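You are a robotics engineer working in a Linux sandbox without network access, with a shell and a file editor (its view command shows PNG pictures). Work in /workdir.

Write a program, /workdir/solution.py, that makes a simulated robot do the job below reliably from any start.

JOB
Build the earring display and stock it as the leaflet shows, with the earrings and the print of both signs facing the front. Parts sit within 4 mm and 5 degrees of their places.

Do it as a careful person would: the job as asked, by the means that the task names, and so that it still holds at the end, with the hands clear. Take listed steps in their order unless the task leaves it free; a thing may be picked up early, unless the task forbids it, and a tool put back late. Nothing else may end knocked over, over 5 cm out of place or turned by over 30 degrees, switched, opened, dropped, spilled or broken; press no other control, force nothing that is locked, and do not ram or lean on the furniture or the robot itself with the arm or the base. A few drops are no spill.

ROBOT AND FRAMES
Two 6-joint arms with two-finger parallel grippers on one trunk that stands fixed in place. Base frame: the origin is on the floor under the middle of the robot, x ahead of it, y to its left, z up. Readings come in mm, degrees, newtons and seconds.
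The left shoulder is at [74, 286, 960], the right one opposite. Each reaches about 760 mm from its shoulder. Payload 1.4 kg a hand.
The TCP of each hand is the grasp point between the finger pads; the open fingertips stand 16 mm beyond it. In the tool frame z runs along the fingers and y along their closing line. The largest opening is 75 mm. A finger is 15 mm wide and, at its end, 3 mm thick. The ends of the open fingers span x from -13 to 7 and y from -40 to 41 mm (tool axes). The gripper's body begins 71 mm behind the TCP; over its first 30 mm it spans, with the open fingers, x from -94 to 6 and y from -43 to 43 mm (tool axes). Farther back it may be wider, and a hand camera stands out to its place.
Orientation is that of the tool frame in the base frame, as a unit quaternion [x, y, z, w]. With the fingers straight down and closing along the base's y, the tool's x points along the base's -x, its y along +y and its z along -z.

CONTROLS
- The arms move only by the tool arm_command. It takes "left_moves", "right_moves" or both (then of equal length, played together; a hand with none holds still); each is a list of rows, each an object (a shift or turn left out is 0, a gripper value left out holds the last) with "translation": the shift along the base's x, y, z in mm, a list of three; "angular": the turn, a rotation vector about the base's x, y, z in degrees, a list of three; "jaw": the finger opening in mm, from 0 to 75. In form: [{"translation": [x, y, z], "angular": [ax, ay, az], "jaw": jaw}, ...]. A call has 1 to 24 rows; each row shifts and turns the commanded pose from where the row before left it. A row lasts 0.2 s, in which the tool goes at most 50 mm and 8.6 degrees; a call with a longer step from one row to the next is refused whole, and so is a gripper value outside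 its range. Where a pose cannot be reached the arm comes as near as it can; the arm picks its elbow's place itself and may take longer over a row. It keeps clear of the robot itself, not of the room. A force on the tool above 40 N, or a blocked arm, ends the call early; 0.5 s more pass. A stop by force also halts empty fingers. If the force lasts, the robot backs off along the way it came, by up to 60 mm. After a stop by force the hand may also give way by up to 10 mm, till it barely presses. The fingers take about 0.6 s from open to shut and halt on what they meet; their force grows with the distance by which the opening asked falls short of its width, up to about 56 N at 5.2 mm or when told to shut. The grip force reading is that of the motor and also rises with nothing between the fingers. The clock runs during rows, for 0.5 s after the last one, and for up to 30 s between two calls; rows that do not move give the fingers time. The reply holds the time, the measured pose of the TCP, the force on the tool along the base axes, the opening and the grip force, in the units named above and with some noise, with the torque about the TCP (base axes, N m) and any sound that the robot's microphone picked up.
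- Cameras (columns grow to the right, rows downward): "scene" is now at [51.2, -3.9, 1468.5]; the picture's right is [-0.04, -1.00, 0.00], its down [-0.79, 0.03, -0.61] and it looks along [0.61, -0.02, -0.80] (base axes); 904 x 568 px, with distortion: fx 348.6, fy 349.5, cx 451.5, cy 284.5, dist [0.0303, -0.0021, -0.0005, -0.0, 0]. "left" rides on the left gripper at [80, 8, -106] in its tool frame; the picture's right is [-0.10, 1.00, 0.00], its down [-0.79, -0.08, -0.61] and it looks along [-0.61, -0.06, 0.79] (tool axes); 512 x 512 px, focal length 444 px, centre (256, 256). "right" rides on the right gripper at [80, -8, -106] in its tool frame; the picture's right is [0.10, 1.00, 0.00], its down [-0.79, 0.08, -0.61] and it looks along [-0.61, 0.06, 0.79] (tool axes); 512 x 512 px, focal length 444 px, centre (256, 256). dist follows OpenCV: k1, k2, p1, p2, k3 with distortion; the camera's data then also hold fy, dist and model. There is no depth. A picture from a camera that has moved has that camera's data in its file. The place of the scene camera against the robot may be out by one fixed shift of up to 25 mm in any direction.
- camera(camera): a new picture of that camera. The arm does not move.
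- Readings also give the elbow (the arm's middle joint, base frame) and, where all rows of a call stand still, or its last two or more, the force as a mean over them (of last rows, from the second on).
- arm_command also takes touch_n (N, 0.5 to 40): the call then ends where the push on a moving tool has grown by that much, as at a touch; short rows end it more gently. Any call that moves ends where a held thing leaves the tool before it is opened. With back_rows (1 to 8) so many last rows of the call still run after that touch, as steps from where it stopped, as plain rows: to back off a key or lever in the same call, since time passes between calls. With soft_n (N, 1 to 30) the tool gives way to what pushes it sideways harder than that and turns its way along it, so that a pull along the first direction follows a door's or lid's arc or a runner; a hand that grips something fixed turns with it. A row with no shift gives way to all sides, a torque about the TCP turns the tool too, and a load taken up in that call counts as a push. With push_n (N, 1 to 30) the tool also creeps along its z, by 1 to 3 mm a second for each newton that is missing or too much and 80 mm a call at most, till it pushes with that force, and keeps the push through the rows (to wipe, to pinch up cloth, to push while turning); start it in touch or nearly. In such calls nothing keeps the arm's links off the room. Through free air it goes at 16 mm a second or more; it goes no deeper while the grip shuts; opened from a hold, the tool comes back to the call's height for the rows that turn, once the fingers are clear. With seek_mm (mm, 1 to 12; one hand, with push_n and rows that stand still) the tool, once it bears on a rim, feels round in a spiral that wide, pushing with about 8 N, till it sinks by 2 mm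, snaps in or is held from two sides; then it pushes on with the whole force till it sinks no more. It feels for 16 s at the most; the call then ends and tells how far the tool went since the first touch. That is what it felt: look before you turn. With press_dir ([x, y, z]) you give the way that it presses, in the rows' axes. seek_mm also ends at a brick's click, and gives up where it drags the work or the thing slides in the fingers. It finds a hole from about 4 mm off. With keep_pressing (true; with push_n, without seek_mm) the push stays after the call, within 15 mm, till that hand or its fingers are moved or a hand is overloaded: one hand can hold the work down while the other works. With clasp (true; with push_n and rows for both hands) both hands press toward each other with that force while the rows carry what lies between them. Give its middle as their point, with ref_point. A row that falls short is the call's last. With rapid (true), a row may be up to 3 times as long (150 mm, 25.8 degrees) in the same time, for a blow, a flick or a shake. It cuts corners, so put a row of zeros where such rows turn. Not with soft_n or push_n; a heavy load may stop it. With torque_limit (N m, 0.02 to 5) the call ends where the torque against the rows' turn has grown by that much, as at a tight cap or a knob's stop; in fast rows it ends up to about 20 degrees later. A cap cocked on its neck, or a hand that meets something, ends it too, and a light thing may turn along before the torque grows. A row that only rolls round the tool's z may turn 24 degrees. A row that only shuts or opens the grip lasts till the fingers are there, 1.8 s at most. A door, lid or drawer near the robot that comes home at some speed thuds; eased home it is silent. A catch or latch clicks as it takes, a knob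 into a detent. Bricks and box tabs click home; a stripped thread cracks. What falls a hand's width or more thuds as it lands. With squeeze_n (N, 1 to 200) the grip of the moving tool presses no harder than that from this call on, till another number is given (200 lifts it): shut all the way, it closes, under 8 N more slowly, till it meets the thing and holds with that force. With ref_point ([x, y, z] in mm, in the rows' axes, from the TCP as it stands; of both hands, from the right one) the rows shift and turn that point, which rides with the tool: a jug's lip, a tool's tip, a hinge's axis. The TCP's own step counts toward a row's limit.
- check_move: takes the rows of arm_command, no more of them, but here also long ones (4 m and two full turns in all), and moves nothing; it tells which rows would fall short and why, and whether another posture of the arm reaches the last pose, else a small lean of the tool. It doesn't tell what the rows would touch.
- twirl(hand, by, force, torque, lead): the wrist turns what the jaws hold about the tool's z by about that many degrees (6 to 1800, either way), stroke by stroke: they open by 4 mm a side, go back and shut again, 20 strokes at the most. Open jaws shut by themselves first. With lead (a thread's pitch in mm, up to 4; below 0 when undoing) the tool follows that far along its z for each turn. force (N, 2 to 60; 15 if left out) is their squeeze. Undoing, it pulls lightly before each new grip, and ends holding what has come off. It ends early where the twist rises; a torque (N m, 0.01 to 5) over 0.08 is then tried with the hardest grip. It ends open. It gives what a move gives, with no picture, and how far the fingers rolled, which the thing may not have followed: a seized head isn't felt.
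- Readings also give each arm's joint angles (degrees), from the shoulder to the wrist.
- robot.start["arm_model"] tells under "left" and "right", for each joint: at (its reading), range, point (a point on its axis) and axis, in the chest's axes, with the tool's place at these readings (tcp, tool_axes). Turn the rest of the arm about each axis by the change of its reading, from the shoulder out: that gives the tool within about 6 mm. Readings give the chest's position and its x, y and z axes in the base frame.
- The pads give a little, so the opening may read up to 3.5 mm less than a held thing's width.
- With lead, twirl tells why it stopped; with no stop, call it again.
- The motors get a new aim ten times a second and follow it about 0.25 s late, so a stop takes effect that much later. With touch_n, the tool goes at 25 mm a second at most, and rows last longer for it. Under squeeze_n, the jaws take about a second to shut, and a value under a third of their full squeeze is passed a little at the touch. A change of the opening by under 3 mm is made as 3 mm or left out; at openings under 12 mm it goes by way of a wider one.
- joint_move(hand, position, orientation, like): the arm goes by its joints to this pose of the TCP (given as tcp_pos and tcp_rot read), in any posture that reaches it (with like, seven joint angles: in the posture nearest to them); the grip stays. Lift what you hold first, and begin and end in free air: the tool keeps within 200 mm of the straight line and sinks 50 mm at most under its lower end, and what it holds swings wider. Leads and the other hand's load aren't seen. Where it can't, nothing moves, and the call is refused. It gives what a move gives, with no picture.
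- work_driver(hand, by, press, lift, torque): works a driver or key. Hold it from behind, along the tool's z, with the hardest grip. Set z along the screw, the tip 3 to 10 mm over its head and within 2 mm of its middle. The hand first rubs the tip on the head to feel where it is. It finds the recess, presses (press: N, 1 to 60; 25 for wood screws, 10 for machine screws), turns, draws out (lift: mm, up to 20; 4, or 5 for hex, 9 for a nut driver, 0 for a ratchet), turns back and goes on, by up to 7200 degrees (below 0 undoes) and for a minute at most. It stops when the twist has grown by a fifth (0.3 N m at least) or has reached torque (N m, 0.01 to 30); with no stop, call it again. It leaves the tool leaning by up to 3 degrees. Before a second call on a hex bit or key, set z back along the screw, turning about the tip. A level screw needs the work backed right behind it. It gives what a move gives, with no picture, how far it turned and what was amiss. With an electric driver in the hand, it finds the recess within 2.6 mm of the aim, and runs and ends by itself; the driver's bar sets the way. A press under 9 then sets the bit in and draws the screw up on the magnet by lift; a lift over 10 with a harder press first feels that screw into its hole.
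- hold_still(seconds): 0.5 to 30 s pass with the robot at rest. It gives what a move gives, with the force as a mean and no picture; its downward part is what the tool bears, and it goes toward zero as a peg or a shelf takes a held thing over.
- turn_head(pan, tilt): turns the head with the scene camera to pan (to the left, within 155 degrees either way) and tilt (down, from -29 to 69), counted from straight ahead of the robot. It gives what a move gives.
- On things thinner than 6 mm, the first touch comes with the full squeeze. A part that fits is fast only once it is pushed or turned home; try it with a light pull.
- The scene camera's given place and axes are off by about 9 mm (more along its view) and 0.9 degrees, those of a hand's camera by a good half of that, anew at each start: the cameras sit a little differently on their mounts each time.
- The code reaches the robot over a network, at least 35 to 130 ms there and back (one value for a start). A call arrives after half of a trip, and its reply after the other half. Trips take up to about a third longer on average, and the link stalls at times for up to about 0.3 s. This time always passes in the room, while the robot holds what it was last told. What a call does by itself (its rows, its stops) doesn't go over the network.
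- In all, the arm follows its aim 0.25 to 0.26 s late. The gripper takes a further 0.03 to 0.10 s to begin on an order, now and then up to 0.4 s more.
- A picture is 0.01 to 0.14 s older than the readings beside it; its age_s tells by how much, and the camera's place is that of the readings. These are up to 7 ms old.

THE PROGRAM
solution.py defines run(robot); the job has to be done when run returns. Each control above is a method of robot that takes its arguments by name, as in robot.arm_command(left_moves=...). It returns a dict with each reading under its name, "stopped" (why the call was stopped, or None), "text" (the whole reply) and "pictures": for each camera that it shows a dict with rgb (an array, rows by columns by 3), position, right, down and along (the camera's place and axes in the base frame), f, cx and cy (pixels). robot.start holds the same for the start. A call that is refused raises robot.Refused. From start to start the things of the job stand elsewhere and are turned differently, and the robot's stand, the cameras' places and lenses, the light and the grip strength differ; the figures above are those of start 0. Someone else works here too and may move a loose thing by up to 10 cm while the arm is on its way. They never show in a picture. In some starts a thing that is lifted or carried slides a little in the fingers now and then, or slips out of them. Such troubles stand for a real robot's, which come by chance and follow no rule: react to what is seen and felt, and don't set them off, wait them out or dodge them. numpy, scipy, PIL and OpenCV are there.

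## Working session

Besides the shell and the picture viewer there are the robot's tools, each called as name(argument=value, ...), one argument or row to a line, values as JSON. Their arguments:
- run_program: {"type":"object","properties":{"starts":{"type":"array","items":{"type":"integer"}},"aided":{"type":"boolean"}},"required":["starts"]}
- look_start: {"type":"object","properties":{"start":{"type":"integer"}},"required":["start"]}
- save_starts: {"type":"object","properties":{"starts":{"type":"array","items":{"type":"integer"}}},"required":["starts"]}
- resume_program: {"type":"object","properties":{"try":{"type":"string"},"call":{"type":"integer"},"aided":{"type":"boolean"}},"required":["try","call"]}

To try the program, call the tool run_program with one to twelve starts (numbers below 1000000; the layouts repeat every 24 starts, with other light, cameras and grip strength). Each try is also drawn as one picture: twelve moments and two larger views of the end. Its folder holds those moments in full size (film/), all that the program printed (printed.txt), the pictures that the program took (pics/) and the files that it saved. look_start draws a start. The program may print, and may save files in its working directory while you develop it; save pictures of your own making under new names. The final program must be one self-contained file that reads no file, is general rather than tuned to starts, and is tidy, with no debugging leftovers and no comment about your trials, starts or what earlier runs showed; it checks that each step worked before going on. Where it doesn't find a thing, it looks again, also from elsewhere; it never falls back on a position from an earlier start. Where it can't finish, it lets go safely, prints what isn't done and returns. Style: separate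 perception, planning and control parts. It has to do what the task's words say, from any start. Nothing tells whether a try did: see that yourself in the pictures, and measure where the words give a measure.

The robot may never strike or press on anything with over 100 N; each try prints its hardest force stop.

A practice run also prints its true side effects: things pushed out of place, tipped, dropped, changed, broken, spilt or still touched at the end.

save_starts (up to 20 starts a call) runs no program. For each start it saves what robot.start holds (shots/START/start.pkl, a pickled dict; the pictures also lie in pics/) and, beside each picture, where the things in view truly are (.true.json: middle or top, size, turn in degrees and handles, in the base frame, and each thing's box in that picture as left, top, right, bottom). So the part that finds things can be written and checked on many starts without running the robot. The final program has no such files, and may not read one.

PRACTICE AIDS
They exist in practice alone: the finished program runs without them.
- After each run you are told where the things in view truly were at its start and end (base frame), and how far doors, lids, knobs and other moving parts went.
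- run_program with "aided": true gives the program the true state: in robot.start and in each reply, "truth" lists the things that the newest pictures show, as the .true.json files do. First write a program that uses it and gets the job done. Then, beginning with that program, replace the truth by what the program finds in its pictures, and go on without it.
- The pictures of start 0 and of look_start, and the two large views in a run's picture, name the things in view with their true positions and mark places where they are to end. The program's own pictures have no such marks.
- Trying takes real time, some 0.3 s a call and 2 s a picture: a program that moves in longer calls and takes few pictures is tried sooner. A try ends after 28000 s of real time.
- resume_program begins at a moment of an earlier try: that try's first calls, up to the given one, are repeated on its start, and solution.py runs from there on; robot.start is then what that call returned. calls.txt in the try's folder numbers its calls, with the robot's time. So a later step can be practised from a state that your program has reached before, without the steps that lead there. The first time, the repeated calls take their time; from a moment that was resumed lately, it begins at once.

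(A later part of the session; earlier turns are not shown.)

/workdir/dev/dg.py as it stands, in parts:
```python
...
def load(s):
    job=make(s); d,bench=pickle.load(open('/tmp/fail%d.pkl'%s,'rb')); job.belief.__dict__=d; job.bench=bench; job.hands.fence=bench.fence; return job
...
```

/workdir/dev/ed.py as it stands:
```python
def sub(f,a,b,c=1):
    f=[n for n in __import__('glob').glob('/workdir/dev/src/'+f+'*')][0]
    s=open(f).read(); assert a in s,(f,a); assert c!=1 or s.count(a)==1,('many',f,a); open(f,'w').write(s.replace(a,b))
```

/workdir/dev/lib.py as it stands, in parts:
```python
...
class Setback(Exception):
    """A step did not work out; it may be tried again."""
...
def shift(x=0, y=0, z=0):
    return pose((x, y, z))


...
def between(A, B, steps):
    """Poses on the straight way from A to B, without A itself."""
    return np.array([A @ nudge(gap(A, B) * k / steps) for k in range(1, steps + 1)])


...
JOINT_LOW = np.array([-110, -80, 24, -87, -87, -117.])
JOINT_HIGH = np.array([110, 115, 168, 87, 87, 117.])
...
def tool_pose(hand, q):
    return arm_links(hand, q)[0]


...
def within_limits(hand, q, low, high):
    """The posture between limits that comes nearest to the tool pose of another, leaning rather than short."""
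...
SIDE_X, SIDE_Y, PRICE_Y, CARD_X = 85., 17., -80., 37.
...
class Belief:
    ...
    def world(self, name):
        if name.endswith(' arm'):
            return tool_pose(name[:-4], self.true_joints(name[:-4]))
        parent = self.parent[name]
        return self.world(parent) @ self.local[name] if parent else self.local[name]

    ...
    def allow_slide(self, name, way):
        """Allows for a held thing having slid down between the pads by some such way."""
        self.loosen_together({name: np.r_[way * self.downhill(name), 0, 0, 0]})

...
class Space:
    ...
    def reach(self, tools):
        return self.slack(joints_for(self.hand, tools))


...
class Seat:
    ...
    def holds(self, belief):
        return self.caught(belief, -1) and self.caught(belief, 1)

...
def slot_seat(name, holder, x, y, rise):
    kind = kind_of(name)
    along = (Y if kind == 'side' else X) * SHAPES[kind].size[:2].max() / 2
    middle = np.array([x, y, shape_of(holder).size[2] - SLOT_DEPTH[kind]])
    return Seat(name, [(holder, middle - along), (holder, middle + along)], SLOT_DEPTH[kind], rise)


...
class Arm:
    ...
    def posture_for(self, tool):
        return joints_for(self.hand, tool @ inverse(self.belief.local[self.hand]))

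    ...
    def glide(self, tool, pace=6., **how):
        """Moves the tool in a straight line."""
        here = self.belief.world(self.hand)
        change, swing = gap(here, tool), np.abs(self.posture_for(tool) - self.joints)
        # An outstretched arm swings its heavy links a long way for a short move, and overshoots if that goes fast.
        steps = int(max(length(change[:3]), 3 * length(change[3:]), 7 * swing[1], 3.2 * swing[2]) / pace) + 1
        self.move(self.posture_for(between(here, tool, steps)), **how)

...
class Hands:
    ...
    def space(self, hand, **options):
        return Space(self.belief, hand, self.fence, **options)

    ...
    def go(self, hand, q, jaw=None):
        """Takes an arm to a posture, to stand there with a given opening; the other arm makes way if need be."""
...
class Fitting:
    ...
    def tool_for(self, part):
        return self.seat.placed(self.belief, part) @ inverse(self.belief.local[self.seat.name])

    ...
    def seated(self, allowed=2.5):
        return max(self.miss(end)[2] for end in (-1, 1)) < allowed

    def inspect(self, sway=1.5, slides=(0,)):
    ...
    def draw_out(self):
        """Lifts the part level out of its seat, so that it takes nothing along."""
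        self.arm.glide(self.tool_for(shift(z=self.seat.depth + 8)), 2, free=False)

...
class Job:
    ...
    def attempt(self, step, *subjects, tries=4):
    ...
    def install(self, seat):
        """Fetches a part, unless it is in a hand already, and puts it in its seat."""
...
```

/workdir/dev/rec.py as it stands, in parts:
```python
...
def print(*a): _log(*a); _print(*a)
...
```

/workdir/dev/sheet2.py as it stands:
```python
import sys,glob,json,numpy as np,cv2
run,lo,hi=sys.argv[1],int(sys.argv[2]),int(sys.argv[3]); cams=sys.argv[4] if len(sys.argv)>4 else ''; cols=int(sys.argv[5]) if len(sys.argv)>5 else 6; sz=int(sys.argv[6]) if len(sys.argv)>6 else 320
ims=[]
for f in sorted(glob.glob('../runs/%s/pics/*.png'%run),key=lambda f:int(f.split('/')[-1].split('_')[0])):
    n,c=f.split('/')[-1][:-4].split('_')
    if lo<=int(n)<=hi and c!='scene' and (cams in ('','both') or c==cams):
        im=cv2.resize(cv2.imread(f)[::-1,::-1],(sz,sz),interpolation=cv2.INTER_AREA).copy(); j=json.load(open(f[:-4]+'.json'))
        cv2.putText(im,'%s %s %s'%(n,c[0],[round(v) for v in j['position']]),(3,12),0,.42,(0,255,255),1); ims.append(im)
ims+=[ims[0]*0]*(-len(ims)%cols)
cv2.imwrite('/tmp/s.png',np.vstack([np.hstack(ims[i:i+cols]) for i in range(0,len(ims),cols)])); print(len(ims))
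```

```bash
cd /workdir/dev; cat src/c_belief.py; cat all2.sh; cat fake2.py; cat t27.py
```

```text
# ======================================================================================
# Perception: what is believed about the robot and the things
# ======================================================================================

JOINT_OFFSET_SPREAD = np.array([.9, .9, 1.4, 2.2, 1.8, 2.3])
TOOL_SPREAD = np.array([1.3, 1.3, 1.3, .25, .25, .25])
MOUNT_SPREAD = np.array([4, 4, 4, .3, .3, .3])
BACKLASH = np.array([.1, 0, 0, 0, .05, .05])
PLAY = np.array([.13, .07, .07, .15, .15, .2])
FLEX = np.array([.06, .06, .08, .5, .5, .5]) / 1000
FORCE_SPREAD = np.array([1.2, 1.2, 2.5])
SCENE_SPREAD = np.array([12, 12, 14, .7, .7, .7])
BENCH_HEIGHT, BENCH_SPREAD = 740., 6.


def lying(place, yaw):
    """Spread of a thing that lies flat on the table."""
    return np.array([place, place, .03, .01, .01, yaw])


# How much each kind of part moves in its seat when the display is touched.
SHIFTINESS = {'base': lying(.15, .05), 'side': [.15, .3, .05, .05, .5, .1], 'shelf': [.4, .4, .1, .02, .05, .15],
              'card': [.2, .1, .05, .7, .05, .1], 'price': [.1, .1, .05, .3, .05, .1],
              'header': [.5, .3, .1, .5, .05, .1]}


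class Belief:
    """A tree of poses with one joint Gaussian error (an extended Kalman filter).

    The six numbers of '<hand> arm' are the offsets of its joint readings.  '<hand>' is the
    tool, whose own small error fades as the arm moves, and '<hand> camera' rides on it.
    """

    def __init__(self):
        self.parent, self.local, self.rows = {}, {}, {}
        self.cov = np.zeros((0, 0))
        self.read, self.offset, self.lost_motion, self.opening = {}, {}, {}, {}
        self.put('table', None, shift(z=BENCH_HEIGHT), [0, 0, BENCH_SPREAD, 0, 0, 0])
        self.put('head', None, np.eye(4), np.zeros(6))
        self.put('scene camera', 'head', np.eye(4), SCENE_SPREAD)
        for hand in HANDS:
            self.offset[hand], self.lost_motion[hand] = np.zeros(6), np.zeros(6)
            self.put(f'{hand} arm', None, np.eye(4), JOINT_OFFSET_SPREAD)
            self.put(hand, f'{hand} arm', np.eye(4), TOOL_SPREAD)
            self.put(f'{hand} camera', hand, MOUNT[hand], MOUNT_SPREAD)

    def copy(self):
        twin = object.__new__(Belief)
        twin.__dict__ = {key: value.copy() for key, value in self.__dict__.items()}
        return twin

    def adopt(self, other):
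        self.__dict__ = other.__dict__

    def things(self):
        return [name for name in self.parent if kind_of(name) in SHAPES]

    def riders(self, name):
        """Everything that stands in, or is held by, the named thing or hand."""
        direct = [other for other in self.things() if self.parent[other] == name]
        return direct + [rider for other in direct for rider in self.riders(other)]

    def neighbours(self, name):
        """The other things that stand on the table."""
        return [other for other in self.things() if self.parent[other] == 'table' and other != name]

    def family(self, name):
        """The thing that stands on the table or is in a hand, with all that rides on it."""
        while self.parent[name] not in ('table', *HANDS):
            name = self.parent[name]
        return [name] + self.riders(name)

    def within_fingers(self, name):
        """A thing that is in a hand has to reach up to its fingertips."""
        hand = self.parent[name]
        return hand not in HANDS or shape_of(name).distance(carry(self.relative(hand, name), TIP * Z[None]))[0] < 2

    def true_joints(self, hand):
        q = self.read[hand]
        return q + self.offset[hand] + sag(hand, q) + self.lost_motion[hand]

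    def as_read(self, hand, q):
        return q - self.offset[hand] - sag(hand, q)

    def world(self, name):
        if name.endswith(' arm'):
            return tool_pose(name[:-4], self.true_joints(name[:-4]))
        parent = self.parent[name]
        return self.world(parent) @ self.local[name] if parent else self.local[name]

    def spot(self, name):
        return spot_of(self.world(name))

    def on_table(self, spots):
        return flat(spots, self.local['table'][2, 3])

    def relative(self, name, frame):
        return inverse(self.world(frame)) @ self.world(name)

    def sensitivity(self, name, frame=None):
        """How the pose, absolute or against a frame, changes with the whole state."""
        if frame:
            return self.sensitivity(name) - transfer(self.relative(name, frame)) @ self.sensitivity(frame)
        parent = self.parent[name]
        J = transfer(self.local[name]) @ self.sensitivity(parent) if parent else np.zeros((6, len(self.cov)))
        J[:, self.rows[name]] = jacobian(name[:-4], self.true_joints(name[:-4])) if name.endswith(' arm') \
            else np.eye(6)
        return J

    def spread(self, name, frame=None):
        J = self.sensitivity(name, frame)
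        return np.sqrt(np.einsum('ij,jk,ik->i', J, self.cov, J).clip(0))

    def put(self, name, parent, local, spread):
        """Sets a pose afresh, forgetting what was known of it."""
        if name not in self.rows:
            self.rows[name] = slice(len(self.cov), len(self.cov) + 6)
            self.cov = np.pad(self.cov, (0, 6))
        self.parent[name], self.local[name] = parent, local
        self.cov[self.rows[name]] = self.cov[:, self.rows[name]] = 0
        self.loosen(name, spread)

    def loosen(self, name, spread, about=(0, 0, 0)):
        """Allows for a thing having shifted, and turned about a point of its own."""
        root = transfer(inverse(pose(about))) * spread
        self.cov[self.rows[name], self.rows[name]] += root @ root.T

    def allow_slip(self, name, amount):
        """Allows for a held thing having slid and turned between the pads."""
        across = thin_axis(name)
        self.loosen(name, amount * np.r_[.6 - .55 * across, .1 + 1.2 * across], inverse(self.local[name])[:3, 3])

    def downhill(self, name):
        """The way in which a held thing slides between the pads, in its own axes."""
        return -self.world(name)[2, :3] * (1 - thin_axis(name))

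    def allow_slide(self, name, way):
        """Allows for a held thing having slid down between the pads by some such way."""
        self.loosen_together({name: np.r_[way * self.downhill(name), 0, 0, 0]})

    def loosen_together(self, changes):
        """Allows for several things having made these changes in step."""
        change = np.zeros(len(self.cov))
        for name, own in changes.items():
            change[self.rows[name]] = own
        self.cov += np.outer(change, change)

    def strain(self, hand, point):
        """Allows for the arm having bent under a change of the force at a point."""
        bending = FLEX[:, None] * leverage(hand, self.true_joints(hand), point)[:, :3] * FORCE_SPREAD
        self.loosen_joints(hand, np.c_[bending, np.diag(PLAY)])
        self.loosen(hand, .3 * TOOL_SPREAD)

    def loosen_joints(self, hand, changes):
        root = jacobian(hand, self.true_joints(hand)) @ changes
        self.cov[self.rows[hand], self.rows[hand]] += root @ root.T

    def hand_over(self, name, parent):
        """Hangs a thing on another parent without moving it."""
        F = np.eye(len(self.cov))
        F[self.rows[name]] = self.sensitivity(name, parent)
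        self.local[name], self.parent[name] = self.relative(name, parent), parent
        self.cov = F @ self.cov @ F.T

    def moved(self, name, spot):
        """The belief as it would be with a thing lying elsewhere."""
        twin = self.copy()
        twin.parent[name], twin.local[name] = 'table', flat(spot)
        return twin

    def slid(self, name, way):
        """The belief as it would be with a held thing lower down between the pads."""
        twin = self.copy()
        twin.local[name] = self.local[name] @ pose(way * self.downhill(name))
        return twin

    def swap_ends(self, name):
        """Calls the other end of a symmetrical thing its right one."""
        signs = np.ones(len(self.cov))
        signs[self.rows[name]] = -1, -1, 1, -1, -1, 1
        self.local[name], self.cov = self.local[name] @ turn(Z, 180), self.cov * np.outer(signs, signs)

    def set_joints(self, hand, q):
        step = q - self.read.get(hand, q)
        self.read[hand] = q
        self.lost_motion[hand] = np.clip(self.lost_motion[hand] - step, -BACKLASH, BACKLASH)
        moved = max(0, length(step) - .1)
        keep = np.exp(-moved / 40 - .03 * min(moved, 1))
        self.local[hand] = nudge(keep * gap(np.eye(4), self.local[hand]))
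        self.cov[self.rows[hand]] *= keep
        self.cov[:, self.rows[hand]] *= keep
        self.loosen(hand, TOOL_SPREAD * np.sqrt(1 - keep ** 2))
        self.loosen_joints(hand, np.diag(keep * np.minimum(np.abs(step), PLAY)))

    def changed(self, change):
        twin = self.copy()
        for name, rows in self.rows.items():
            if name.endswith(' arm'):
                twin.offset[name[:-4]] = self.offset[name[:-4]] + change[rows]
            elif np.abs(change[rows]).max() > 1e-6:
                twin.local[name] = self.local[name] @ nudge(change[rows])
        return twin

    def cov_root(self):
        values, vectors = np.linalg.eigh(self.cov)
        return (vectors * np.sqrt(values.clip(0)))[:, values > 1e-7]

    def sighted(self, name, place, camera, spread=0):
        """Takes in that a camera sees a thing at a place on the table; that place shares in the camera's error."""
        self.put(name, 'table', place, lying(100, 20) + spread)
        eye = self.relative(camera, name)[:3, 3]
        J = self.sensitivity(name, camera)
        self.take_in(np.vstack([J[:2] - np.outer(eye[:2] / eye[2], J[2]), J[5]]), np.zeros(3), (3, 3, 1.4))

    def take_in(self, J, surprise, spread):
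        """Takes in measurements that change by J with the state and are off what was believed by a surprise."""
        gain = np.linalg.solve(J @ self.cov @ J.T + np.diag(np.square(spread)), J @ self.cov).T
        self.cov = self.cov - gain @ J @ self.cov
        self.adopt(self.changed(gain @ surprise))
export OMP_NUM_THREADS=1 OPENBLAS_NUM_THREADS=1
n=$#; a=(); b=(); i=0; for s in "$@"; do if (( i%2 )); then b+=($s); else a+=($s); fi; i=$((i+1)); done
python3 fake2.py ${a[@]} > /tmp/a.txt 2>&1 & python3 fake2.py ${b[@]} > /tmp/b.txt 2>&1; wait; cat /tmp/a.txt /tmp/b.txt | sort -n
# kinematic dry run on the real surveys; ARGS: layout[:seed] ...
import sys
args=sys.argv[1:]; sys.argv=sys.argv[:1]
from fake import *
import bn, fake
SV=pickle.load(open('surveys.pkl','rb'))
def make2(s,seed):
    g=np.random.default_rng(seed); B,S=bn.survey_of(*SV[s][seed%len(SV[s])-1]); rig=object.__new__(Rig); rig.belief=B; rig.robot=FakeRobot(); rig.grip_force={h:0. for h in HANDS}; rig.tool_reading={}
    bench=S.bench(); col=S.card_colours()
    for h in HANDS: B.opening[h]=75; B.read[h]=B.as_read(h,PARKED[h]); rig.tool_reading[h]=np.eye(4)
    if seed:
        d=np.r_[g.normal(0,7),g.normal(0,5),0]; bench.front+=d[0]+g.normal(0,2)
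        for n in B.things():
            if B.parent[n]=='table': B.local[n]=pose(d)@B.local[n]
    if seed>=10:
        n=g.choice(['base']+SHELVES)
        for _ in range(300):
            a=g.uniform(0,7); sp=B.spot(n)+np.r_[g.uniform(50,100)*np.array([np.cos(a),np.sin(a)]),0]
            if bench.room(carry(flat(sp),shape_of(n).footprint(25))).min()>0 and all(apart(n,sp,o,B.spot(o))>5 for o in LOOSE_THINGS if o!=n): LOG.append('moved %s %s'%(n,(sp-B.spot(n))[:2].round())); B.local[n]=flat(sp); break
    rig.arms={h:Arm(rig,h) for h in HANDS}
    job=object.__new__(Job); job.rig=rig; job.belief=B; job.hands=Hands(rig); job.sliding=Sliding(job.hands); job.bench=bench; job.hands.fence=bench.fence; job.drawn=False; job.rest_home=None
    return job,col,g
for a in args:
    s,seed=[int(x) for x in (a+':0').split(':')[:2]]
    LOG.clear(); t=time.time(); job,col,g=make2(s,seed); B=job.belief
    try:
        job.place_base(seats_in_order(B,col))
        if seed: B.local['base']=flat(B.spot('base')+g.normal(0,1,3)*(6,5,2)+(3,0,0)); job.workplace=B.spot('base')
        job.seats=seats_in_order(B,col)
        for seat in job.seats: job.install(seat)
        job.return_rest(); job.leaning_cards()
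        for c in CARDS: B.local[c]=upright(B,c,6)
        for c in CARDS: job.stand_up(c)
        for h in HANDS: job.hands.park(h)
    except Setback as e: LOG.append('FAIL '+str(e)); pickle.dump((B.__dict__,job.bench),open('/tmp/fail%d_%d.pkl'%(s,seed),'wb'))
    print(a,' '.join(LOG),'t%.0f'%(time.time()-t),flush=True)
import sys
from fake2 import *
import rf
B0,_,_,_=rf.load('041_start216',172); L0=B0.local['side 1']
job,col,g=make2(0,0)
B,views,subjects,names=rf.load('041_start216',176)
B.put('side 1','left',L0,np.zeros(6)); B.loosen('left',2.5*TOOL_SPREAD); G=B.slid('side 1',50); G.allow_slip('side 1',4); G.allow_slide('side 1',5)
job.belief.adopt(best_fit(G,views,names,[*HANDS,*subjects]).belief); B=job.belief; job.rig.arms['left'].jaw=0
seats=seats_in_order(B,col); seat=seats[1]; seat.end=1; job.hands.filled=[seats[0]]
print(seat.name,'possible',seat.possible(B),B.relative('side 1','base')[:3,3])
old=Arm.move
def move(a,q,free=True):
    sp=job.hands.space(a.hand); print(a.hand,len(q),tool_pose(a.hand,q[-1])[:3,3].round(),'min room %.0f end %.0f'%(sp.clearance(np.array(q),a.opening).min(),sp.clearance(np.array(q),a.opening)[-1]),'slack %.0f'%sp.slack(np.array(q)).min()); old(a,q,free)
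Arm.move=move
job.hands.draw_back(); print('drawn back'); job.install(seat); print(LOG,B.relative('side 1','base')[:3,3])
Arm.move=old
for s in range(24):
    LOG.clear(); job,col,g=make2(s,0); B=job.belief
    try:
        job.place_base(seats_in_order(B,col)); job.seats=seats_in_order(B,col)
        for seat in job.seats[:2]:
            cost,hand,grip=seat.best_grip(B,job.hands.fence); job.hands.pick(seat.name,hand,grip)
            way=max(w for w in (0,20,30,40,50) if B.slid(seat.name,w+8).within_fingers(seat.name)); LOG.append('slide%d'%way)
            job.hands.park(hand); B.adopt(B.slid(seat.name,way)); job.install(seat)
    except Setback as e: LOG.append('FAIL '+str(e))
    print(s,' '.join(LOG),flush=True)
```

```bash
cd /workdir/dev; ls ../runs | tail -15; R=$(ls -d ../runs/042*242*); ls $R; cat $R/printed.txt; tail -40 $R/calls.txt | cut -c1-260; cat t28.py; grep -n "def parking_spots" -A22 src/f_workplace.py; grep -n "def between" -A8 src/a_geometry.py
```

```text
041_start216
041_start25
041_start41
042_start240
042_start241
042_start242
042_start243
042_start244
042_start245
042_start246
042_start247
042_start248
042_start249
042_start250
042_start251
calls.txt
film
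film.png
pics
printed.txt
solution.py
Trying again: the base has slipped out of the hand.
Trying again: a pose is out of reach.
Trying again: no free way for the left arm.
Trying again: a pose is out of reach.
Trying again: no free way for the left arm.
Giving up: no free way for the left arm.  Not done: shelf 2, card 1, card 2, card 3, card 4, card 5, card 6, price, header, card rest, upright cards.
While clearing the hands: no free way for the left arm.
While clearing the hands: stopped in row 16 (left hand): the held thing left the tool; the commanded pose is now the measured one.
The shelf 2 has slipped out of the hand.
410 583.8 s camera
411 585.0 s arm_command
412 585.1 s camera
413 585.1 s camera
414 587.2 s arm_command
415 587.3 s camera
416 587.4 s camera
417 590.5 s arm_command
418 590.6 s camera
419 590.6 s camera
420 593.7 s arm_command
421 593.8 s camera
422 593.9 s camera
423 597.3 s arm_command
424 599.1 s arm_command
425 599.2 s camera
426 599.2 s camera
427 601.3 s arm_command
428 601.4 s camera
429 601.5 s camera
430 604.9 s arm_command
431 604.9 s camera
432 605.0 s camera
433 608.0 s arm_command
434 608.8 s arm_command
435 610.0 s arm_command
436 622.1 s arm_command
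437 623.0 s arm_command
438 623.8 s arm_command
439 625.3 s arm_command
440 635.6 s arm_command
441 637.0 s arm_command
442 648.2 s arm_command
443 649.7 s arm_command
444 675.8 s arm_command
445 682.2 s arm_command
446 686.2 s arm_command
447 687.0 s arm_command
448 687.9 s arm_command
449 690.7 s arm_command
from lib import *
import glob,json
run,lo,hi,h=sys.argv[1],int(sys.argv[2]),int(sys.argv[3]),sys.argv[4]; prev=None
for f in sorted(glob.glob('../runs/%s/pics/*_%s.json'%(run,h)),key=lambda f:int(f.split('/')[-1].split('_')[0])):
    n=int(f.split('/')[-1].split('_')[0])
    if lo<=n<=hi:
        j=json.load(open(f)); C=pose(j['position'],Rotation.from_matrix(np.c_[j['right'],j['down'],j['along']]).as_matrix()); T=C@inverse(MOUNT[h]); q=joints_for(h,T)
        print(n,T[:3,3].round(1),'z',T[:3,2],'q',q.round(0),'slack %.1f'%joint_slack(q),'' if prev is None else gap(prev,T)[3:].round(1)); prev=T
136:def parking_spots(belief, bench, name, path):
137-    """Spots on the bare table where a shelf is out of the base's way and easy to pick up again, the best first."""
138-    yaws = FACING + np.array([0, -15, 15, -30, 30, 70, 90, 110])
139-    spots = grid(np.arange(300, 661, 5), np.arange(-500, 560, 15), yaws)
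140-    room = bench.room(carry(flat(spots), shape_of(name).footprint(25))).min(-1)
141-    spots, room = spots[room > 0], room[room > 0]
142-    room = np.minimum(room + 4, 4 - in_the_way(name, spots, path))
143-    for other in belief.neighbours(name):
144-        if other != 'base':
145-            room = np.minimum(room, apart(name, spots, other, belief.spot(other)) - 8)
146-    turned = np.abs(wrap(spots[:, 2] - belief.spot(name)[2], 180))
147-    reach = np.min([((length(spots[:, :2] - ROOT[hand][:2]) - 400).clip(0) / 60) ** 2
148-                    + 2 * (hand == nearer_hand(belief, 'card rest')) for hand in HANDS], axis=0)
149-    spots = spots[room > 4][(25 / room.clip(1, 25) + turned / 60 + reach)[room > 4].argsort()]
150-    return spots[np.unique(np.geomspace(1, len(spots), 40).astype(int)) - 1] if len(spots) else spots
151-
152-
153-def rim_grips(lean):
154-    """Tool poses, in the base's axes, with one finger in a long slot and the other one outside; they lean outward."""
155-    cases = grid((-1, 1), (-52, -26, 0, 26, 52), range(-45, 46, 9), (1, -1))
156-    grips = np.array([pinch(np.array([way * (RIM_FROM + RIM_TO) / 2, SIDE_Y + along, 20 - RIM_BITE]), tilt, X, flip)
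157-                      for way, along, tilt, flip in cases])
158-    points, radii = hand_cloud(grips, RIM_TO - RIM_FROM)
74:def between(A, B, steps):
75-    """Poses on the straight way from A to B, without A itself."""
76-    return np.array([A @ nudge(gap(A, B) * k / steps) for k in range(1, steps + 1)])
77-
78-
79-def carry(T, points):
80-    """Points taken through a pose, or through each of many poses."""
81-    if T.ndim == 2:
82-        return points @ T[:3, :3].T + T[:3, 3]
```

```bash
cd /workdir/dev; python3 t28.py 042_start242 380 449 left; python3 t28.py 042_start242 420 449 right; python3 - <<'E'
import pickle,glob
s=pickle.load(open(sorted(glob.glob('../shots/*/start.pkl'))[0],'rb'))
for j in s['arm_model']['left'].get('joints',s['arm_model']['left']) if isinstance(s['arm_model']['left'],dict) else s['arm_model']['left']: print(j)
print(str(s['arm_model']['left'])[:1500])
E
grep -rn "out of reach" ../runs/*/say.txt 2>/dev/null | cut -c1-330 | tail -20
```

```text
381 [508.4 330.3 784.3] z [-0.02  0.23 -0.97] q [  4.  50.  78.  53.  13. -86.] slack 31.5 
386 [421.6  46.7 873.6] z [-0.11 -0.29 -0.95] q [-33.  43.  69.  64. -18.  56.] slack 23.1 [ -47.1   -8.6 -173.3]
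389 [430.8  49.  865.2] z [-0.1  -0.31 -0.95] q [-32.  44.  69.  62. -18.  57.] slack 24.9 [-0.5 -0.9  0.3]
392 [426.8  54.5 853.6] z [-0.13 -0.3  -0.94] q [-31.  44.  71.  62. -19.  57.] slack 25.5 [ 1.5  0.2 -0.7]
395 [427.6  52.7 848.3] z [-0.13 -0.35 -0.93] q [-31.  44.  74.  58. -22.  58.] slack 28.7 [ 0.1 -2.9  0.3]
398 [429.3  52.1 844.9] z [-0.11 -0.35 -0.93] q [-31.  44.  74.  57. -21.  56.] slack 30.1 [-0.9  0.2 -1.3]
401 [428.8  46.6 846.9] z [-0.11 -0.29 -0.95] q [-32.  46.  70.  60. -18.  55.] slack 26.5 [-0.1  3.3 -0.1]
404 [429.4  50.1 840. ] z [-0.1  -0.24 -0.97] q [-33.  47.  69.  61. -15.  55.] slack 26.0 [-0.8  3.4  0.5]
409 [427.4  54.8 870.8] z [-0.08 -0.19 -0.98] q [-34.  45.  66.  67. -12.  55.] slack 20.4 [-1.5  2.8  0.5]
415 [441.7 347.8 779.8] z [-0.06  0.38 -0.92] q [  4.  39.  98.  45.  22. -87.] slack 29.8 [ 51.    1.5 171.8]
420 [444.7 349.  778.2] z [-0.05  0.39 -0.92] q [  4.  39.  99.  43.  23. -87.] slack 29.9 [ 1.  -0.9 -0.1]
425 [452.8 356.9 758.3] z [-0.03  0.4  -0.91] q [  4.  42.  99.  39.  24. -86.] slack 30.6 [ 0.9 -0.7 -0.6]
429 [454.1 358.1 788.9] z [-0.03  0.4  -0.91] q [  4.  39.  97.  45.  24. -87.] slack 30.5 [-0.1 -0.  -0.2]
434 [464.3  51.5 925.4] z [-0.11 -0.43 -0.89] q [-27.  49.  48.  77. -26.  61.] slack 9.7 [ -74.6   -8.3 -161.7]
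437 [465.   51.7 900.4] z [-0.12 -0.44 -0.89] q [-27.  49.  53.  72. -26.  60.] slack 14.2 [ 0.5 -0.1 -0.6]
440 [465.2  53.3 900.8] z [-0.11 -0.45 -0.89] q [-26.  48.  56.  70. -27.  61.] slack 16.2 [-0.4 -1.1  0.1]
444 [464.   55.9 905.3] z [-0.12 -0.45 -0.88] q [-26.  48.  54.  72. -27.  61.] slack 14.7 [ 0.6 -0.  -0.6]
447 [470.8  53.7 895.6] z [-0.11 -0.47 -0.87] q [-26.  49.  55.  70. -28.  61.] slack 15.6 [-0.3 -1.3  0.5]
435 [ 366.4  -35.4 1008.9] z [ 0.23  0.33 -0.92] q [32. 15. 85. 59.  9. 52.] slack 28.3 
438 [ 366.8  -35.8 1009. ] z [ 0.23  0.33 -0.92] q [32. 15. 85. 59.  9. 52.] slack 28.2 [ 0. -0.  0.]
441 [ 366.9  -35.8 1009.1] z [ 0.23  0.33 -0.92] q [32. 15. 85. 59.  9. 52.] slack 28.2 [-0. -0.  0.]
445 [ 367.1  -35.9 1009.1] z [ 0.23  0.33 -0.92] q [32. 15. 85. 59.  9. 52.] slack 28.3 [-0. -0. -0.]
448 [ 367.3  -35.9 1009.2] z [ 0.23  0.33 -0.92] q [32. 15. 85. 59.  9. 52.] slack 28.2 [-0. -0.  0.]
at
range
point
axis
slides
tcp
tool_axes
{'at': [44.74, 18.04, 0.0, 87.87, 73.4, 90.37, 44.48], 'range': [[-148.0, 173.0], [-88.0, 118.0], [0.0, 0.0], [2.0, 175.0], [-88.0, 88.0], [2.0, 178.0], [-118.0, 118.0]], 'point': [[60.0, 300.0, -40.9], [74.2, 285.9, 0.0], [74.2, 285.9, 0.0], [132.3, 228.3, 251.0], [311.3, 50.9, 241.5], [340.0, 22.5, 168.0], [312.4, 50.2, 132.2]], 'axis': [[0.0, 0.0, -1.0], [0.7039, 0.7103, 0.0], [0.0, 0.0, 0.0], [0.7039, 0.7103, 0.0], [0.7039, 0.7103, 0.0], [0.7103, -0.7038, 0.0119], [-0.013, 0.0038, 0.9999]], 'slides': [False, False, False, False, False, False, False], 'tcp': [270.1, 49.9, 0.7], 'tool_axes': [[-0.9999, 0.0045, -0.013], [0.0045, 1.0, -0.0037], [0.013, -0.0038, -0.9999]]}
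../runs/026_start2/say.txt:59:Setback: a pose is out of reach.
../runs/026_start2/say.txt:60:The display is not finished: a pose is out of reach.
../runs/027_start5/say.txt:322:Setback: the card 1 is out of reach.
../runs/027_start5/say.txt:376:Setback: the card 1 is out of reach.
../runs/027_start5/say.txt:377:The display is not finished: the card 1 is out of reach.
../runs/036_start40/say.txt:185:Trying again: a pose is out of reach.
../runs/040_start34/say.txt:149:Trying again: a pose is out of reach.
../runs/040_start34/say.txt:150:Trying again: a pose is out of reach.
../runs/040_start34/say.txt:151:Trying again: a pose is out of reach.
../runs/040_start34/say.txt:167:Trying again: a pose is out of reach.
```

```bash
cd /workdir/dev; python3 t28.py 042_start242 449 2000 left; sed -n 140,170p ../runs/040_start34/say.txt | cut -c1-220; sed -n 178,190p ../runs/036_start40/say.txt | cut -c1-220; cat fake.py | head -80
```

```text
450 [471.   53.3 892.7] z [-0.11 -0.53 -0.84] q [-24.  47.  60.  65. -32.  61.] slack 20.0 
453 [472.   53.1 892. ] z [-0.1  -0.53 -0.85] q [-25.  46.  60.  64. -31.  60.] slack 20.5 [-0.8  0.4 -0.7]
456 [471.2  49.9 888.9] z [-0.09 -0.47 -0.88] q [-26.  48.  57.  67. -28.  59.] slack 17.9 [-0.4  3.7  0.2]
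459 [471.9  51.2 889.7] z [-0.09 -0.38 -0.92] q [-28.  51.  52.  71. -22.  59.] slack 13.4 [-0.8  5.6  0.5]
462 [471.5  51.6 889.9] z [-0.09 -0.3  -0.95] q [-29.  54.  45.  77. -18.  59.] slack 8.6 [0.1 4.8 0.4]
467 [472.3  49.3 894.2] z [-0.09 -0.25 -0.96] q [-30.  58.  36.  83. -15.  57.] slack 3.8 [-0.2  3.1 -1. ]
470 [471.   39.4 894.8] z [-0.05 -0.19 -0.98] q [-33.  61.  31.  85. -11.  53.] slack 1.9 [-2.5  3.4 -1.5]
473 [472.3  40.8 887. ] z [-0.04 -0.15 -0.99] q [-33.  63.  29.  85.  -9.  52.] slack 1.4 [-0.7  2.2 -0.9]
534     high [-7.,0.9,33.] [-5.9,1.5,44.1] [-0.,11.6,-0.6] lean [0.,-0.5]
537     catch17 [-4.6,-0.3,14.4] [-3.6,-0.5,24.7] [-0.,10.8,0.2] lean [-0.,-0.4]
540     catch18 [-4.3,-0.5,2.1] [-3.5,-0.3,11.5] [-0.,9.8,-0.2] lean [0.,0.1]
543     level [-5.,-0.6,1.1] [-3.4,-0.6,14.2] [-0.1,13.8,0.1] lean [0.,-0.]
546     level [0.6,-0.3,1.2] [0.6,-0.4,1.1] [0.1,-0.1,0.1] lean [0.,-0.1]
551     DONE T[334,42,813]/-91/0
551 INSTALL card 5 right 3.63 1 [4.1,0.,62.1] [-0.3,-0.,-1.]
559 close 34.00 [-0.5,-0.5,-0.7,-0.2,-0.2,0.4]
562 held 1.00 [0.4,-0.,1.6,-0.,-0.3,0.]
Trying again: a pose is out of reach.
Trying again: a pose is out of reach.
Trying again: a pose is out of reach.
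594     high [-6.6,-5.6,30.2] [-5.6,-5.9,40.7] [-0.7,10.9,0.4] lean [-0.1,0.2]
597     catch17 [-2.8,-3.1,11.9] [-1.9,-3.5,21.9] [-0.1,10.4,0.4] lean [0.,0.2]
600     catch18 [-5.6,-2.6,9.3] [-4.5,-1.9,20.2] [-0.6,11.4,-0.8] lean [-0.2,-0.1]
603     catch24 [-5.8,-2.2,9.3] [-4.7,-1.9,20.6] [-0.5,11.8,-0.2] lean [-0.1,-0.1]
606     catch24 [-0.,-0.6,0.3] [0.8,-0.3,9.7] [-0.2,9.9,-0.3] lean [-0.1,0.]
609     level [-3.,-0.5,0.5] [-1.5,-0.6,13.2] [0.,13.4,0.2] lean [-0.1,-0.1]
612     level [0.5,-0.3,0.4] [0.5,0.,0.5] [0.4,0.1,-0.3] lean [-0.2,-0.1]
617     DONE T[332,116,813]/-91/6
617 INSTALL price right 3.67 1 [0.,0.,43.] [0.,0.,-1.]
628 close 34.00 [1.3,-1.2,0.4,-0.5,0.3,0.3]
631 held 1.00 [1.4,-0.,-0.5,-0.,0.3,0.]
636     high [-8.2,-1.2,37.3] [-6.8,-0.3,49.1] [0.1,13.6,-1.1] lean [0.,0.]
639   look 0.51 s3.0 price=0.40/50 base=0.25/115 BAD
639     catch17 [-6.6,-2.,18.8] [-5.1,-1.9,30.9] [-0.2,14.,-0.2] lean [0.1,-0.]
Trying again: the price is not seen over its place.
Trying again: a pose is out of reach.
657     high [-10.,-0.8,37.6] [-8.6,-1.5,49.4] [0.3,13.7,0.7] lean [0.3,0.3]
660     catch17 [-3.2,-2.7,16.8] [-1.8,-1.8,28.2] [-0.3,13.2,-1.1] lean [0.4,0.6]
663     catch18 [-5.3,-5.7,12.3] [-4.,-6.3,23.6] [-0.5,13.1,0.7] lean [0.3,0.4]
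687     catch18 [-2.1,-0.5,0.9] [-1.3,0.2,10.5] [-0.,10.1,-0.7] lean [0.1,0.6]
690     level [-2.7,-0.1,1.5] [-1.3,-0.3,13.6] [0.3,12.7,0.1] lean [0.2,0.6]
693     level [0.8,0.2,0.5] [0.8,0.4,1.2] [0.7,0.8,-0.2] lean [0.1,0.5]
698     DONE T[364,76,813]/-91/6
698 INSTALL price right 3.20 1 [0.,0.,43.] [0.,0.,-1.]
709 close 34.00 [-2.5,-3.6,-1.4,1.2,-0.5,-0.1]
713 held 1.00 [-3.5,0.,0.2,0.,-0.9,-0.]
Trying again: a pose is out of reach.
725     high [-5.3,-1.9,33.] [-3.8,-1.8,45.2] [0.1,14.2,-0.1] lean [0.1,0.3]
728     catch17 [-5.5,0.1,20.3] [-4.1,0.3,32.] [-0.1,13.5,-0.2] lean [0.1,0.3]
731     catch18 [-0.8,-0.7,2.3] [0.3,-0.7,12.7] [-0.,12.,-0.] lean [0.1,0.3]
734     level [-3.2,-0.7,0.6] [-0.6,-0.8,16.5] [-0.1,18.5,0.1] lean [0.,0.4]
737     level [-0.1,-0.6,0.9] [-0.1,-0.6,0.6] [0.8,-0.4,0.] lean [0.2,0.3]
# kinematic dry run of the planning on the stored layouts
from lay import *
import lib
class FakeBench:
    def __init__(s,B,e,r):
        P=np.vstack([carry(B.world(n),grid(*shape_of(n).bounds.T)) for n in B.things()]); (_,right,_),(back,left,_)=P.min(0),P.max(0)
        s.b=Bench(e,back,max(left+25,r+965),right,740,np.zeros(MAP_SHAPE,bool)|(np.arange(700)<(700-r-985)/2)); 
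class FakeRobot:
    def __init__(s): s.start=None
def make(s):
    B,e,r=belief_of(s); B.local['base']=shift(*eval(os.environ.get('DX','0,0')))@B.local['base']; rig=object.__new__(Rig); rig.belief=B; rig.robot=FakeRobot(); rig.grip_force={h:50. for h in HANDS}; rig.tool_reading={}
    for h in HANDS:
        B.offset[h]=RANDOM.normal(0,1,6)*JOINT_OFFSET_SPREAD*.8; B.read[h]=B.as_read(h,PARKED[h]); rig.tool_reading[h]=np.eye(4)
        B.put(h+' arm',None,np.eye(4),JOINT_OFFSET_SPREAD/5); B.put(h+' camera',h,MOUNT[h],MOUNT_SPREAD/10)
    rig.arms={h:Arm(rig,h) for h in HANDS}
    job=object.__new__(Job); job.rig=rig; job.belief=B; job.hands=Hands(rig); job.sliding=Sliding(job.hands); job.bench=FakeBench(B,e,r).b; job.hands.fence=job.bench.fence; job.drawn=False; job.rest_home=None
    return job
LOG=[]
def put_joints(a,q):
    sl=joint_slack(a.belief.as_read(a.hand,np.array(q))).min(); a.belief.read[a.hand]=a.belief.as_read(a.hand,q[-1]); a.belief.read[a.hand]+=q[-1]-a.joints
    if sl<0: LOG.append('LIMIT%s%.0f'%(a.hand[0],sl))
Arm.move=lambda a,q,free=True:put_joints(a,q)
Arm.bear=lambda a,t,l,p:put_joints(a,a.posture_for(np.array(t)))
Arm.relax=lambda a:None
def set_jaw(a,j,squeeze=200): a.jaw=j; a.belief.opening[a.hand]=j if j else {31.:26.5}.get(a.opening,0)
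def grips(H,h,n): H.arms[h].jaw=0; H.belief.opening[h]=thickness_of(n); return True
Hands.grips=grips
Arm.set_jaw=set_jaw
def look(H,cams,*subjects,**k):
    H.match=1; B=H.belief; names=list(dict.fromkeys(n for s in subjects for n in steady_family(B,s)))
    for h in cams:
        B2,c=foresee(B,h,B.true_joints(h),names); B.cov=B2.cov
        if c<15: LOG.append('fewdots%d'%c)
    return True
Hands.look=look; Hands.truth=lambda *a:''
def say(H,*a):
    if a[0] in('INSTALL','STAND','DRAW'): LOG.append('%s%s:%s%.0f'%(a[0][0] if a[0][0]!='I' else '',a[1][:2],a[2][0],a[3]))
    if a[0] in('RIM','PUSH'): LOG.append('%s%s%d'%(a[0],a[1][0],a[2]))
    if a[0] in('PARK','STAGE'): LOG.append(a[0])
    if a[0]=='WORKPLACE': LOG.append(str(a[2].round().astype(int)))
Hands.say=say; lib.card_lean=lambda *a:6.; Rig.wait=lambda *a:0; Arm.creep=lambda a,w:a.glide(pose(w)@a.belief.world(a.hand))
def catch(F,end,attempt): F.arm.glide(F.tool_for(F.seat.approach(7))); F.arm.glide(F.tool_for(np.eye(4)))
Fitting.catch=catch
for s in [int(a) for a in sys.argv[1:]]:
    LOG.clear(); t=time.time(); job=make(s); B=job.belief; col=dict(zip(CARDS,'teal white pink teal pink white'.split()))
    try:
        job.place_base(seats_in_order(B,col))
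        job.seats=seats_in_order(B,col)
        for seat in job.seats: job.install(seat)
        job.return_rest(); job.leaning_cards()
        for c in CARDS: B.local[c]=upright(B,c,6)
        for c in CARDS: job.stand_up(c)
        for h in HANDS: job.hands.park(h)
    except Setback as e: LOG.append('FAIL '+str(e)); pickle.dump((B.__dict__,job.bench),open('/tmp/fail%d.pkl'%s,'wb'))
    print(s,' '.join(LOG),'t%.0f'%(time.time()-t),flush=True)
```

```bash
cd /workdir/dev; cat > /tmp/e1.py <<'E'
from ed import sub
sub('a_g', '''class Blocked(Setback):
    """An arm has stopped''', '''class Stopped(Setback):
    """A move has ended early or fallen short."""


class Blocked(Stopped):
    """An arm has stopped''')
sub('g_c', "Slipped if 'left the tool' in why else Setback)(why)", "Slipped if 'left the tool' in why else Stopped)(why)")
sub('g_c', '''WEIGHT_LEAD = np.array([0, -.25, .1, .05, 0, 0])
''', '''WEIGHT_LEAD = np.array([0, -.25, .1, .05, 0, 0])
EASY_REACH = np.array([2, 2, 7, 3, 3, 3])
''')
sub('g_c', '''    def aims(self, postures, lead):''', '''    def reachable(self, tool):
        """The tool pose in easy reach that comes nearest to another."""
        bias = self.joints - self.belief.read[self.hand]
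        q = within_limits(self.hand, self.posture_for(tool), JOINT_LOW + EASY_REACH + bias,
                          JOINT_HIGH - EASY_REACH + bias)
        return tool_pose(self.hand, q) @ self.belief.local[self.hand]

    def aims(self, postures, lead):''')
sub('h_s', '''                tools = between(belief.world(hand), shift(z=35) @ belief.world(hand), 7)
                return arm.glide(tools[(space.reach(tools[1:]) > 3).cumprod().sum()], 4, free=False)
''', '''                return arm.glide(arm.reachable(shift(z=35) @ belief.world(hand)), 4, free=False)
''')
sub('h_s', '''        self.force = np.zeros(3)

''', '''        self.force, self.second_go = np.zeros(3), seat.holds(self.belief)

''')
sub('h_s', '''        if not seat.holds(self.belief):
            hands.go(''', '''        if not self.second_go:
            hands.go(''')
sub('h_s', '''            self.belief.allow_slide(seat.name, 6)
        hands.let_go''', '''            self.belief.allow_slide(seat.name, 6)
        except Stopped:
            self.inspect()
            if not seat.holds(self.belief):
                raise
        hands.let_go''')
sub('h_s', '''            if self.seated():
                return
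        self.draw_out()
        raise Setback(f'the {seat.name} does not go home')
''', '''            if self.seated():
                return
        # A part that sinks no farther may be home all the same; that shows best once the hand has let go of it.
        if self.second_go or not (seat.holds(self.belief) and self.seated(5.5)):
            self.draw_out()
            raise Setback(f'the {seat.name} does not go home')
''')
sub('h_s', "self.arm.glide(self.tool_for(shift(z=self.seat.depth + 8)), 2, free=False)", "self.arm.glide(self.arm.reachable(self.tool_for(shift(z=self.seat.depth + 8))), 2, free=False)")
sub('j_j', '''            self.install(slot_seat(seat.name, card_seats[-1].parent, CARD_X, 0, 11))
''', '''            self.attempt(self.install, slot_seat(seat.name, card_seats[-1].parent, CARD_X, 0, 11))
''')
E
PYTHONPATH=. python3 /tmp/e1.py; grep -n "\.reach(" src/*.py; cat ../runs/042_start243/printed.txt; python3 t28.py 042_start243 740 800 left;  python3 t28.py 042_start243 740 800 right
```

```text
src/f_workplace.py:85:        slack = display.reach(belief.on_table(spots)[:, None, None] @ tools).min(1)
src/f_workplace.py:181:        slack = np.minimum.accumulate(np.minimum(space.slack(postures), space.reach(shift(z=35) @ tools)), axis=0)
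Trying again: stopped in row 9 (left hand): the force on the tool passed its limit at 40 N (the readings are from after the stop); the commanded pose is now the measured one.
Trying again: the shelf 3 is not seen over its place.
Trying again: stopped in row 11 (right hand): the force on the tool passed its limit at 40 N (the readings are from after the stop); the commanded pose is now the measured one.
742 [250.7  57.6 885.3] z [ 0.65 -0.31 -0.7 ] q [-59. -13. 148.   5.  23. -38.] slack 20.5 
745 [250.6  57.8 885. ] z [ 0.65 -0.31 -0.7 ] q [-59. -13. 148.   5.  23. -38.] slack 20.4 [-0.  0. -0.]
748 [250.6  58.1 884.5] z [ 0.65 -0.31 -0.7 ] q [-59. -13. 148.   5.  23. -38.] slack 20.4 [-0.  0.  0.]
753 [250.6  58.2 884.3] z [ 0.65 -0.31 -0.7 ] q [-59. -13. 148.   5.  23. -38.] slack 20.3 [-0.  0. -0.]
771 [201.9  93.3 886.2] z [ 0.56 -0.51 -0.65] q [-59. -37. 163.   5.  13. -29.] slack 5.1 [12.8 -0.3  6.1]
774 [202.3  94.  885.7] z [ 0.56 -0.51 -0.65] q [-59. -36. 163.   5.  13. -29.] slack 5.0 [-0.1  0.1 -0. ]
777 [202.2  94.2 885.5] z [ 0.56 -0.51 -0.65] q [-59. -37. 163.   5.  13. -29.] slack 5.0 [-0.  0.  0.]
788 [229.8  26.1 875.7] z [ 0.55 -0.38 -0.74] q [-65.  -6. 142.   6.  20. -29.] slack 25.6 [-6.9  6.1  7.1]
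791 [229.   26.4 875. ] z [ 0.55 -0.38 -0.74] q [-65.  -6. 143.   6.  20. -29.] slack 25.4 [0.  0.1 0.1]
794 [228.9  26.5 874.8] z [ 0.55 -0.38 -0.74] q [-65.  -6. 143.   6.  20. -29.] slack 25.4 [0. 0. 0.]
797 [228.8  26.5 874.7] z [ 0.55 -0.38 -0.74] q [-65.  -6. 143.   6.  20. -29.] slack 25.4 [-0.  0.  0.]
800 [228.5  26.6 874.4] z [ 0.55 -0.38 -0.74] q [-65.  -6. 143.   6.  20. -29.] slack 25.4 [-0.  0.  0.]
740 [392.5 -20.1 870.1] z [ 0.02  0.21 -0.98] q [ 41.  37.  80.  54.   8. -50.] slack 32.5 
743 [390.4 -21.6 854.5] z [ 0.02  0.2  -0.98] q [ 41.  38.  82.  52.   8. -51.] slack 35.4 [-0.3  0.2 -0.2]
746 [390.7 -25.2 854.3] z [ 0.02  0.25 -0.97] q [ 40.  35.  86.  48.  10. -51.] slack 38.8 [ 0.5 -2.6  0.2]
749 [388.8 -12.6 848.9] z [ 0.03  0.02 -1.  ] q [ 45.  46.  70.  62.  -0. -47.] slack 24.9 [-0.3 13.1 -0.2]
754 [389.6 -13.6 879.4] z [ 0.03  0.02 -1.  ] q [ 45.  44.  66.  68.  -0. -47.] slack 19.4 [ 0.3 -0.1  0. ]
757 [ 484.  -324.3  825.1] z [ 0.03 -0.   -1.  ] q [  3.  38.  89.  51.  -0. -89.] slack 27.7 [-0.1  1.4  0.5]
762 [ 478.9 -328.8  809.7] z [ 0.01 -0.02 -1.  ] q [  3.  40.  90.  49.  -1. -89.] slack 28.0 [-1.3  1.3  0.4]
764 [ 481.8 -326.9  789.3] z [ 0.01 -0.01 -1.  ] q [  3.  43.  91.  46.  -1. -89.] slack 27.5 [-0.1 -0.6 -0.5]
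772 [345.4 -53.5 834.7] z [ 0.02  0.24 -0.97] q [ 42.  26. 105.  38.  10. -50.] slack 48.7 [  1.3 -14.9  -0.2]
775 [344.7 -52.4 818.5] z [ 0.02  0.25 -0.97] q [ 42.  28. 106.  35.  10. -50.] slack 52.1 [-0.1 -0.3  0.2]
778 [345.1 -61.8 812. ] z [ 0.    0.48 -0.88] q [ 35.  23. 118.  22.  23. -53.] slack 49.9 [ -0.4 -14.    0.7]
789 [346.6 -55.6 815.1] z [-0.    0.68 -0.74] q [ 30.  21. 126.   9.  36. -55.] slack 42.1 [  0.3 -14.2  -0.8]
792 [346.2 -49.6 806.3] z [ 0.01  0.35 -0.94] q [ 40.  28. 111.  27.  15. -51.] slack 56.8 [-0.1 22.   0.4]
795 [345.6 -50.9 807.5] z [ 0.01  0.25 -0.97] q [ 41.  30. 107.  33.  11. -49.] slack 53.8 [-0.3  5.8  0.2]
798 [346.7 -61.6 799.5] z [ 0.02  0.32 -0.95] q [ 39.  28. 113.  27.  14. -51.] slack 55.4 [ 0.5 -4.3  0.1]
```

```bash
cd /workdir/dev; python3 sheet2.py 042_start243 770 796 both 4 480; ls ../runs/042_start243/pics | awk -F_ '$1>=764 && $1<=800' | grep png | tr '\n' ' '
```

```text
12
764_right.png 771_left.png 772_right.png 774_left.png 775_right.png 777_left.png 778_right.png 785_scene.png 788_left.png 789_right.png 791_left.png 792_right.png 794_left.png 795_right.png 797_left.png 798_right.png 800_left.png 
```

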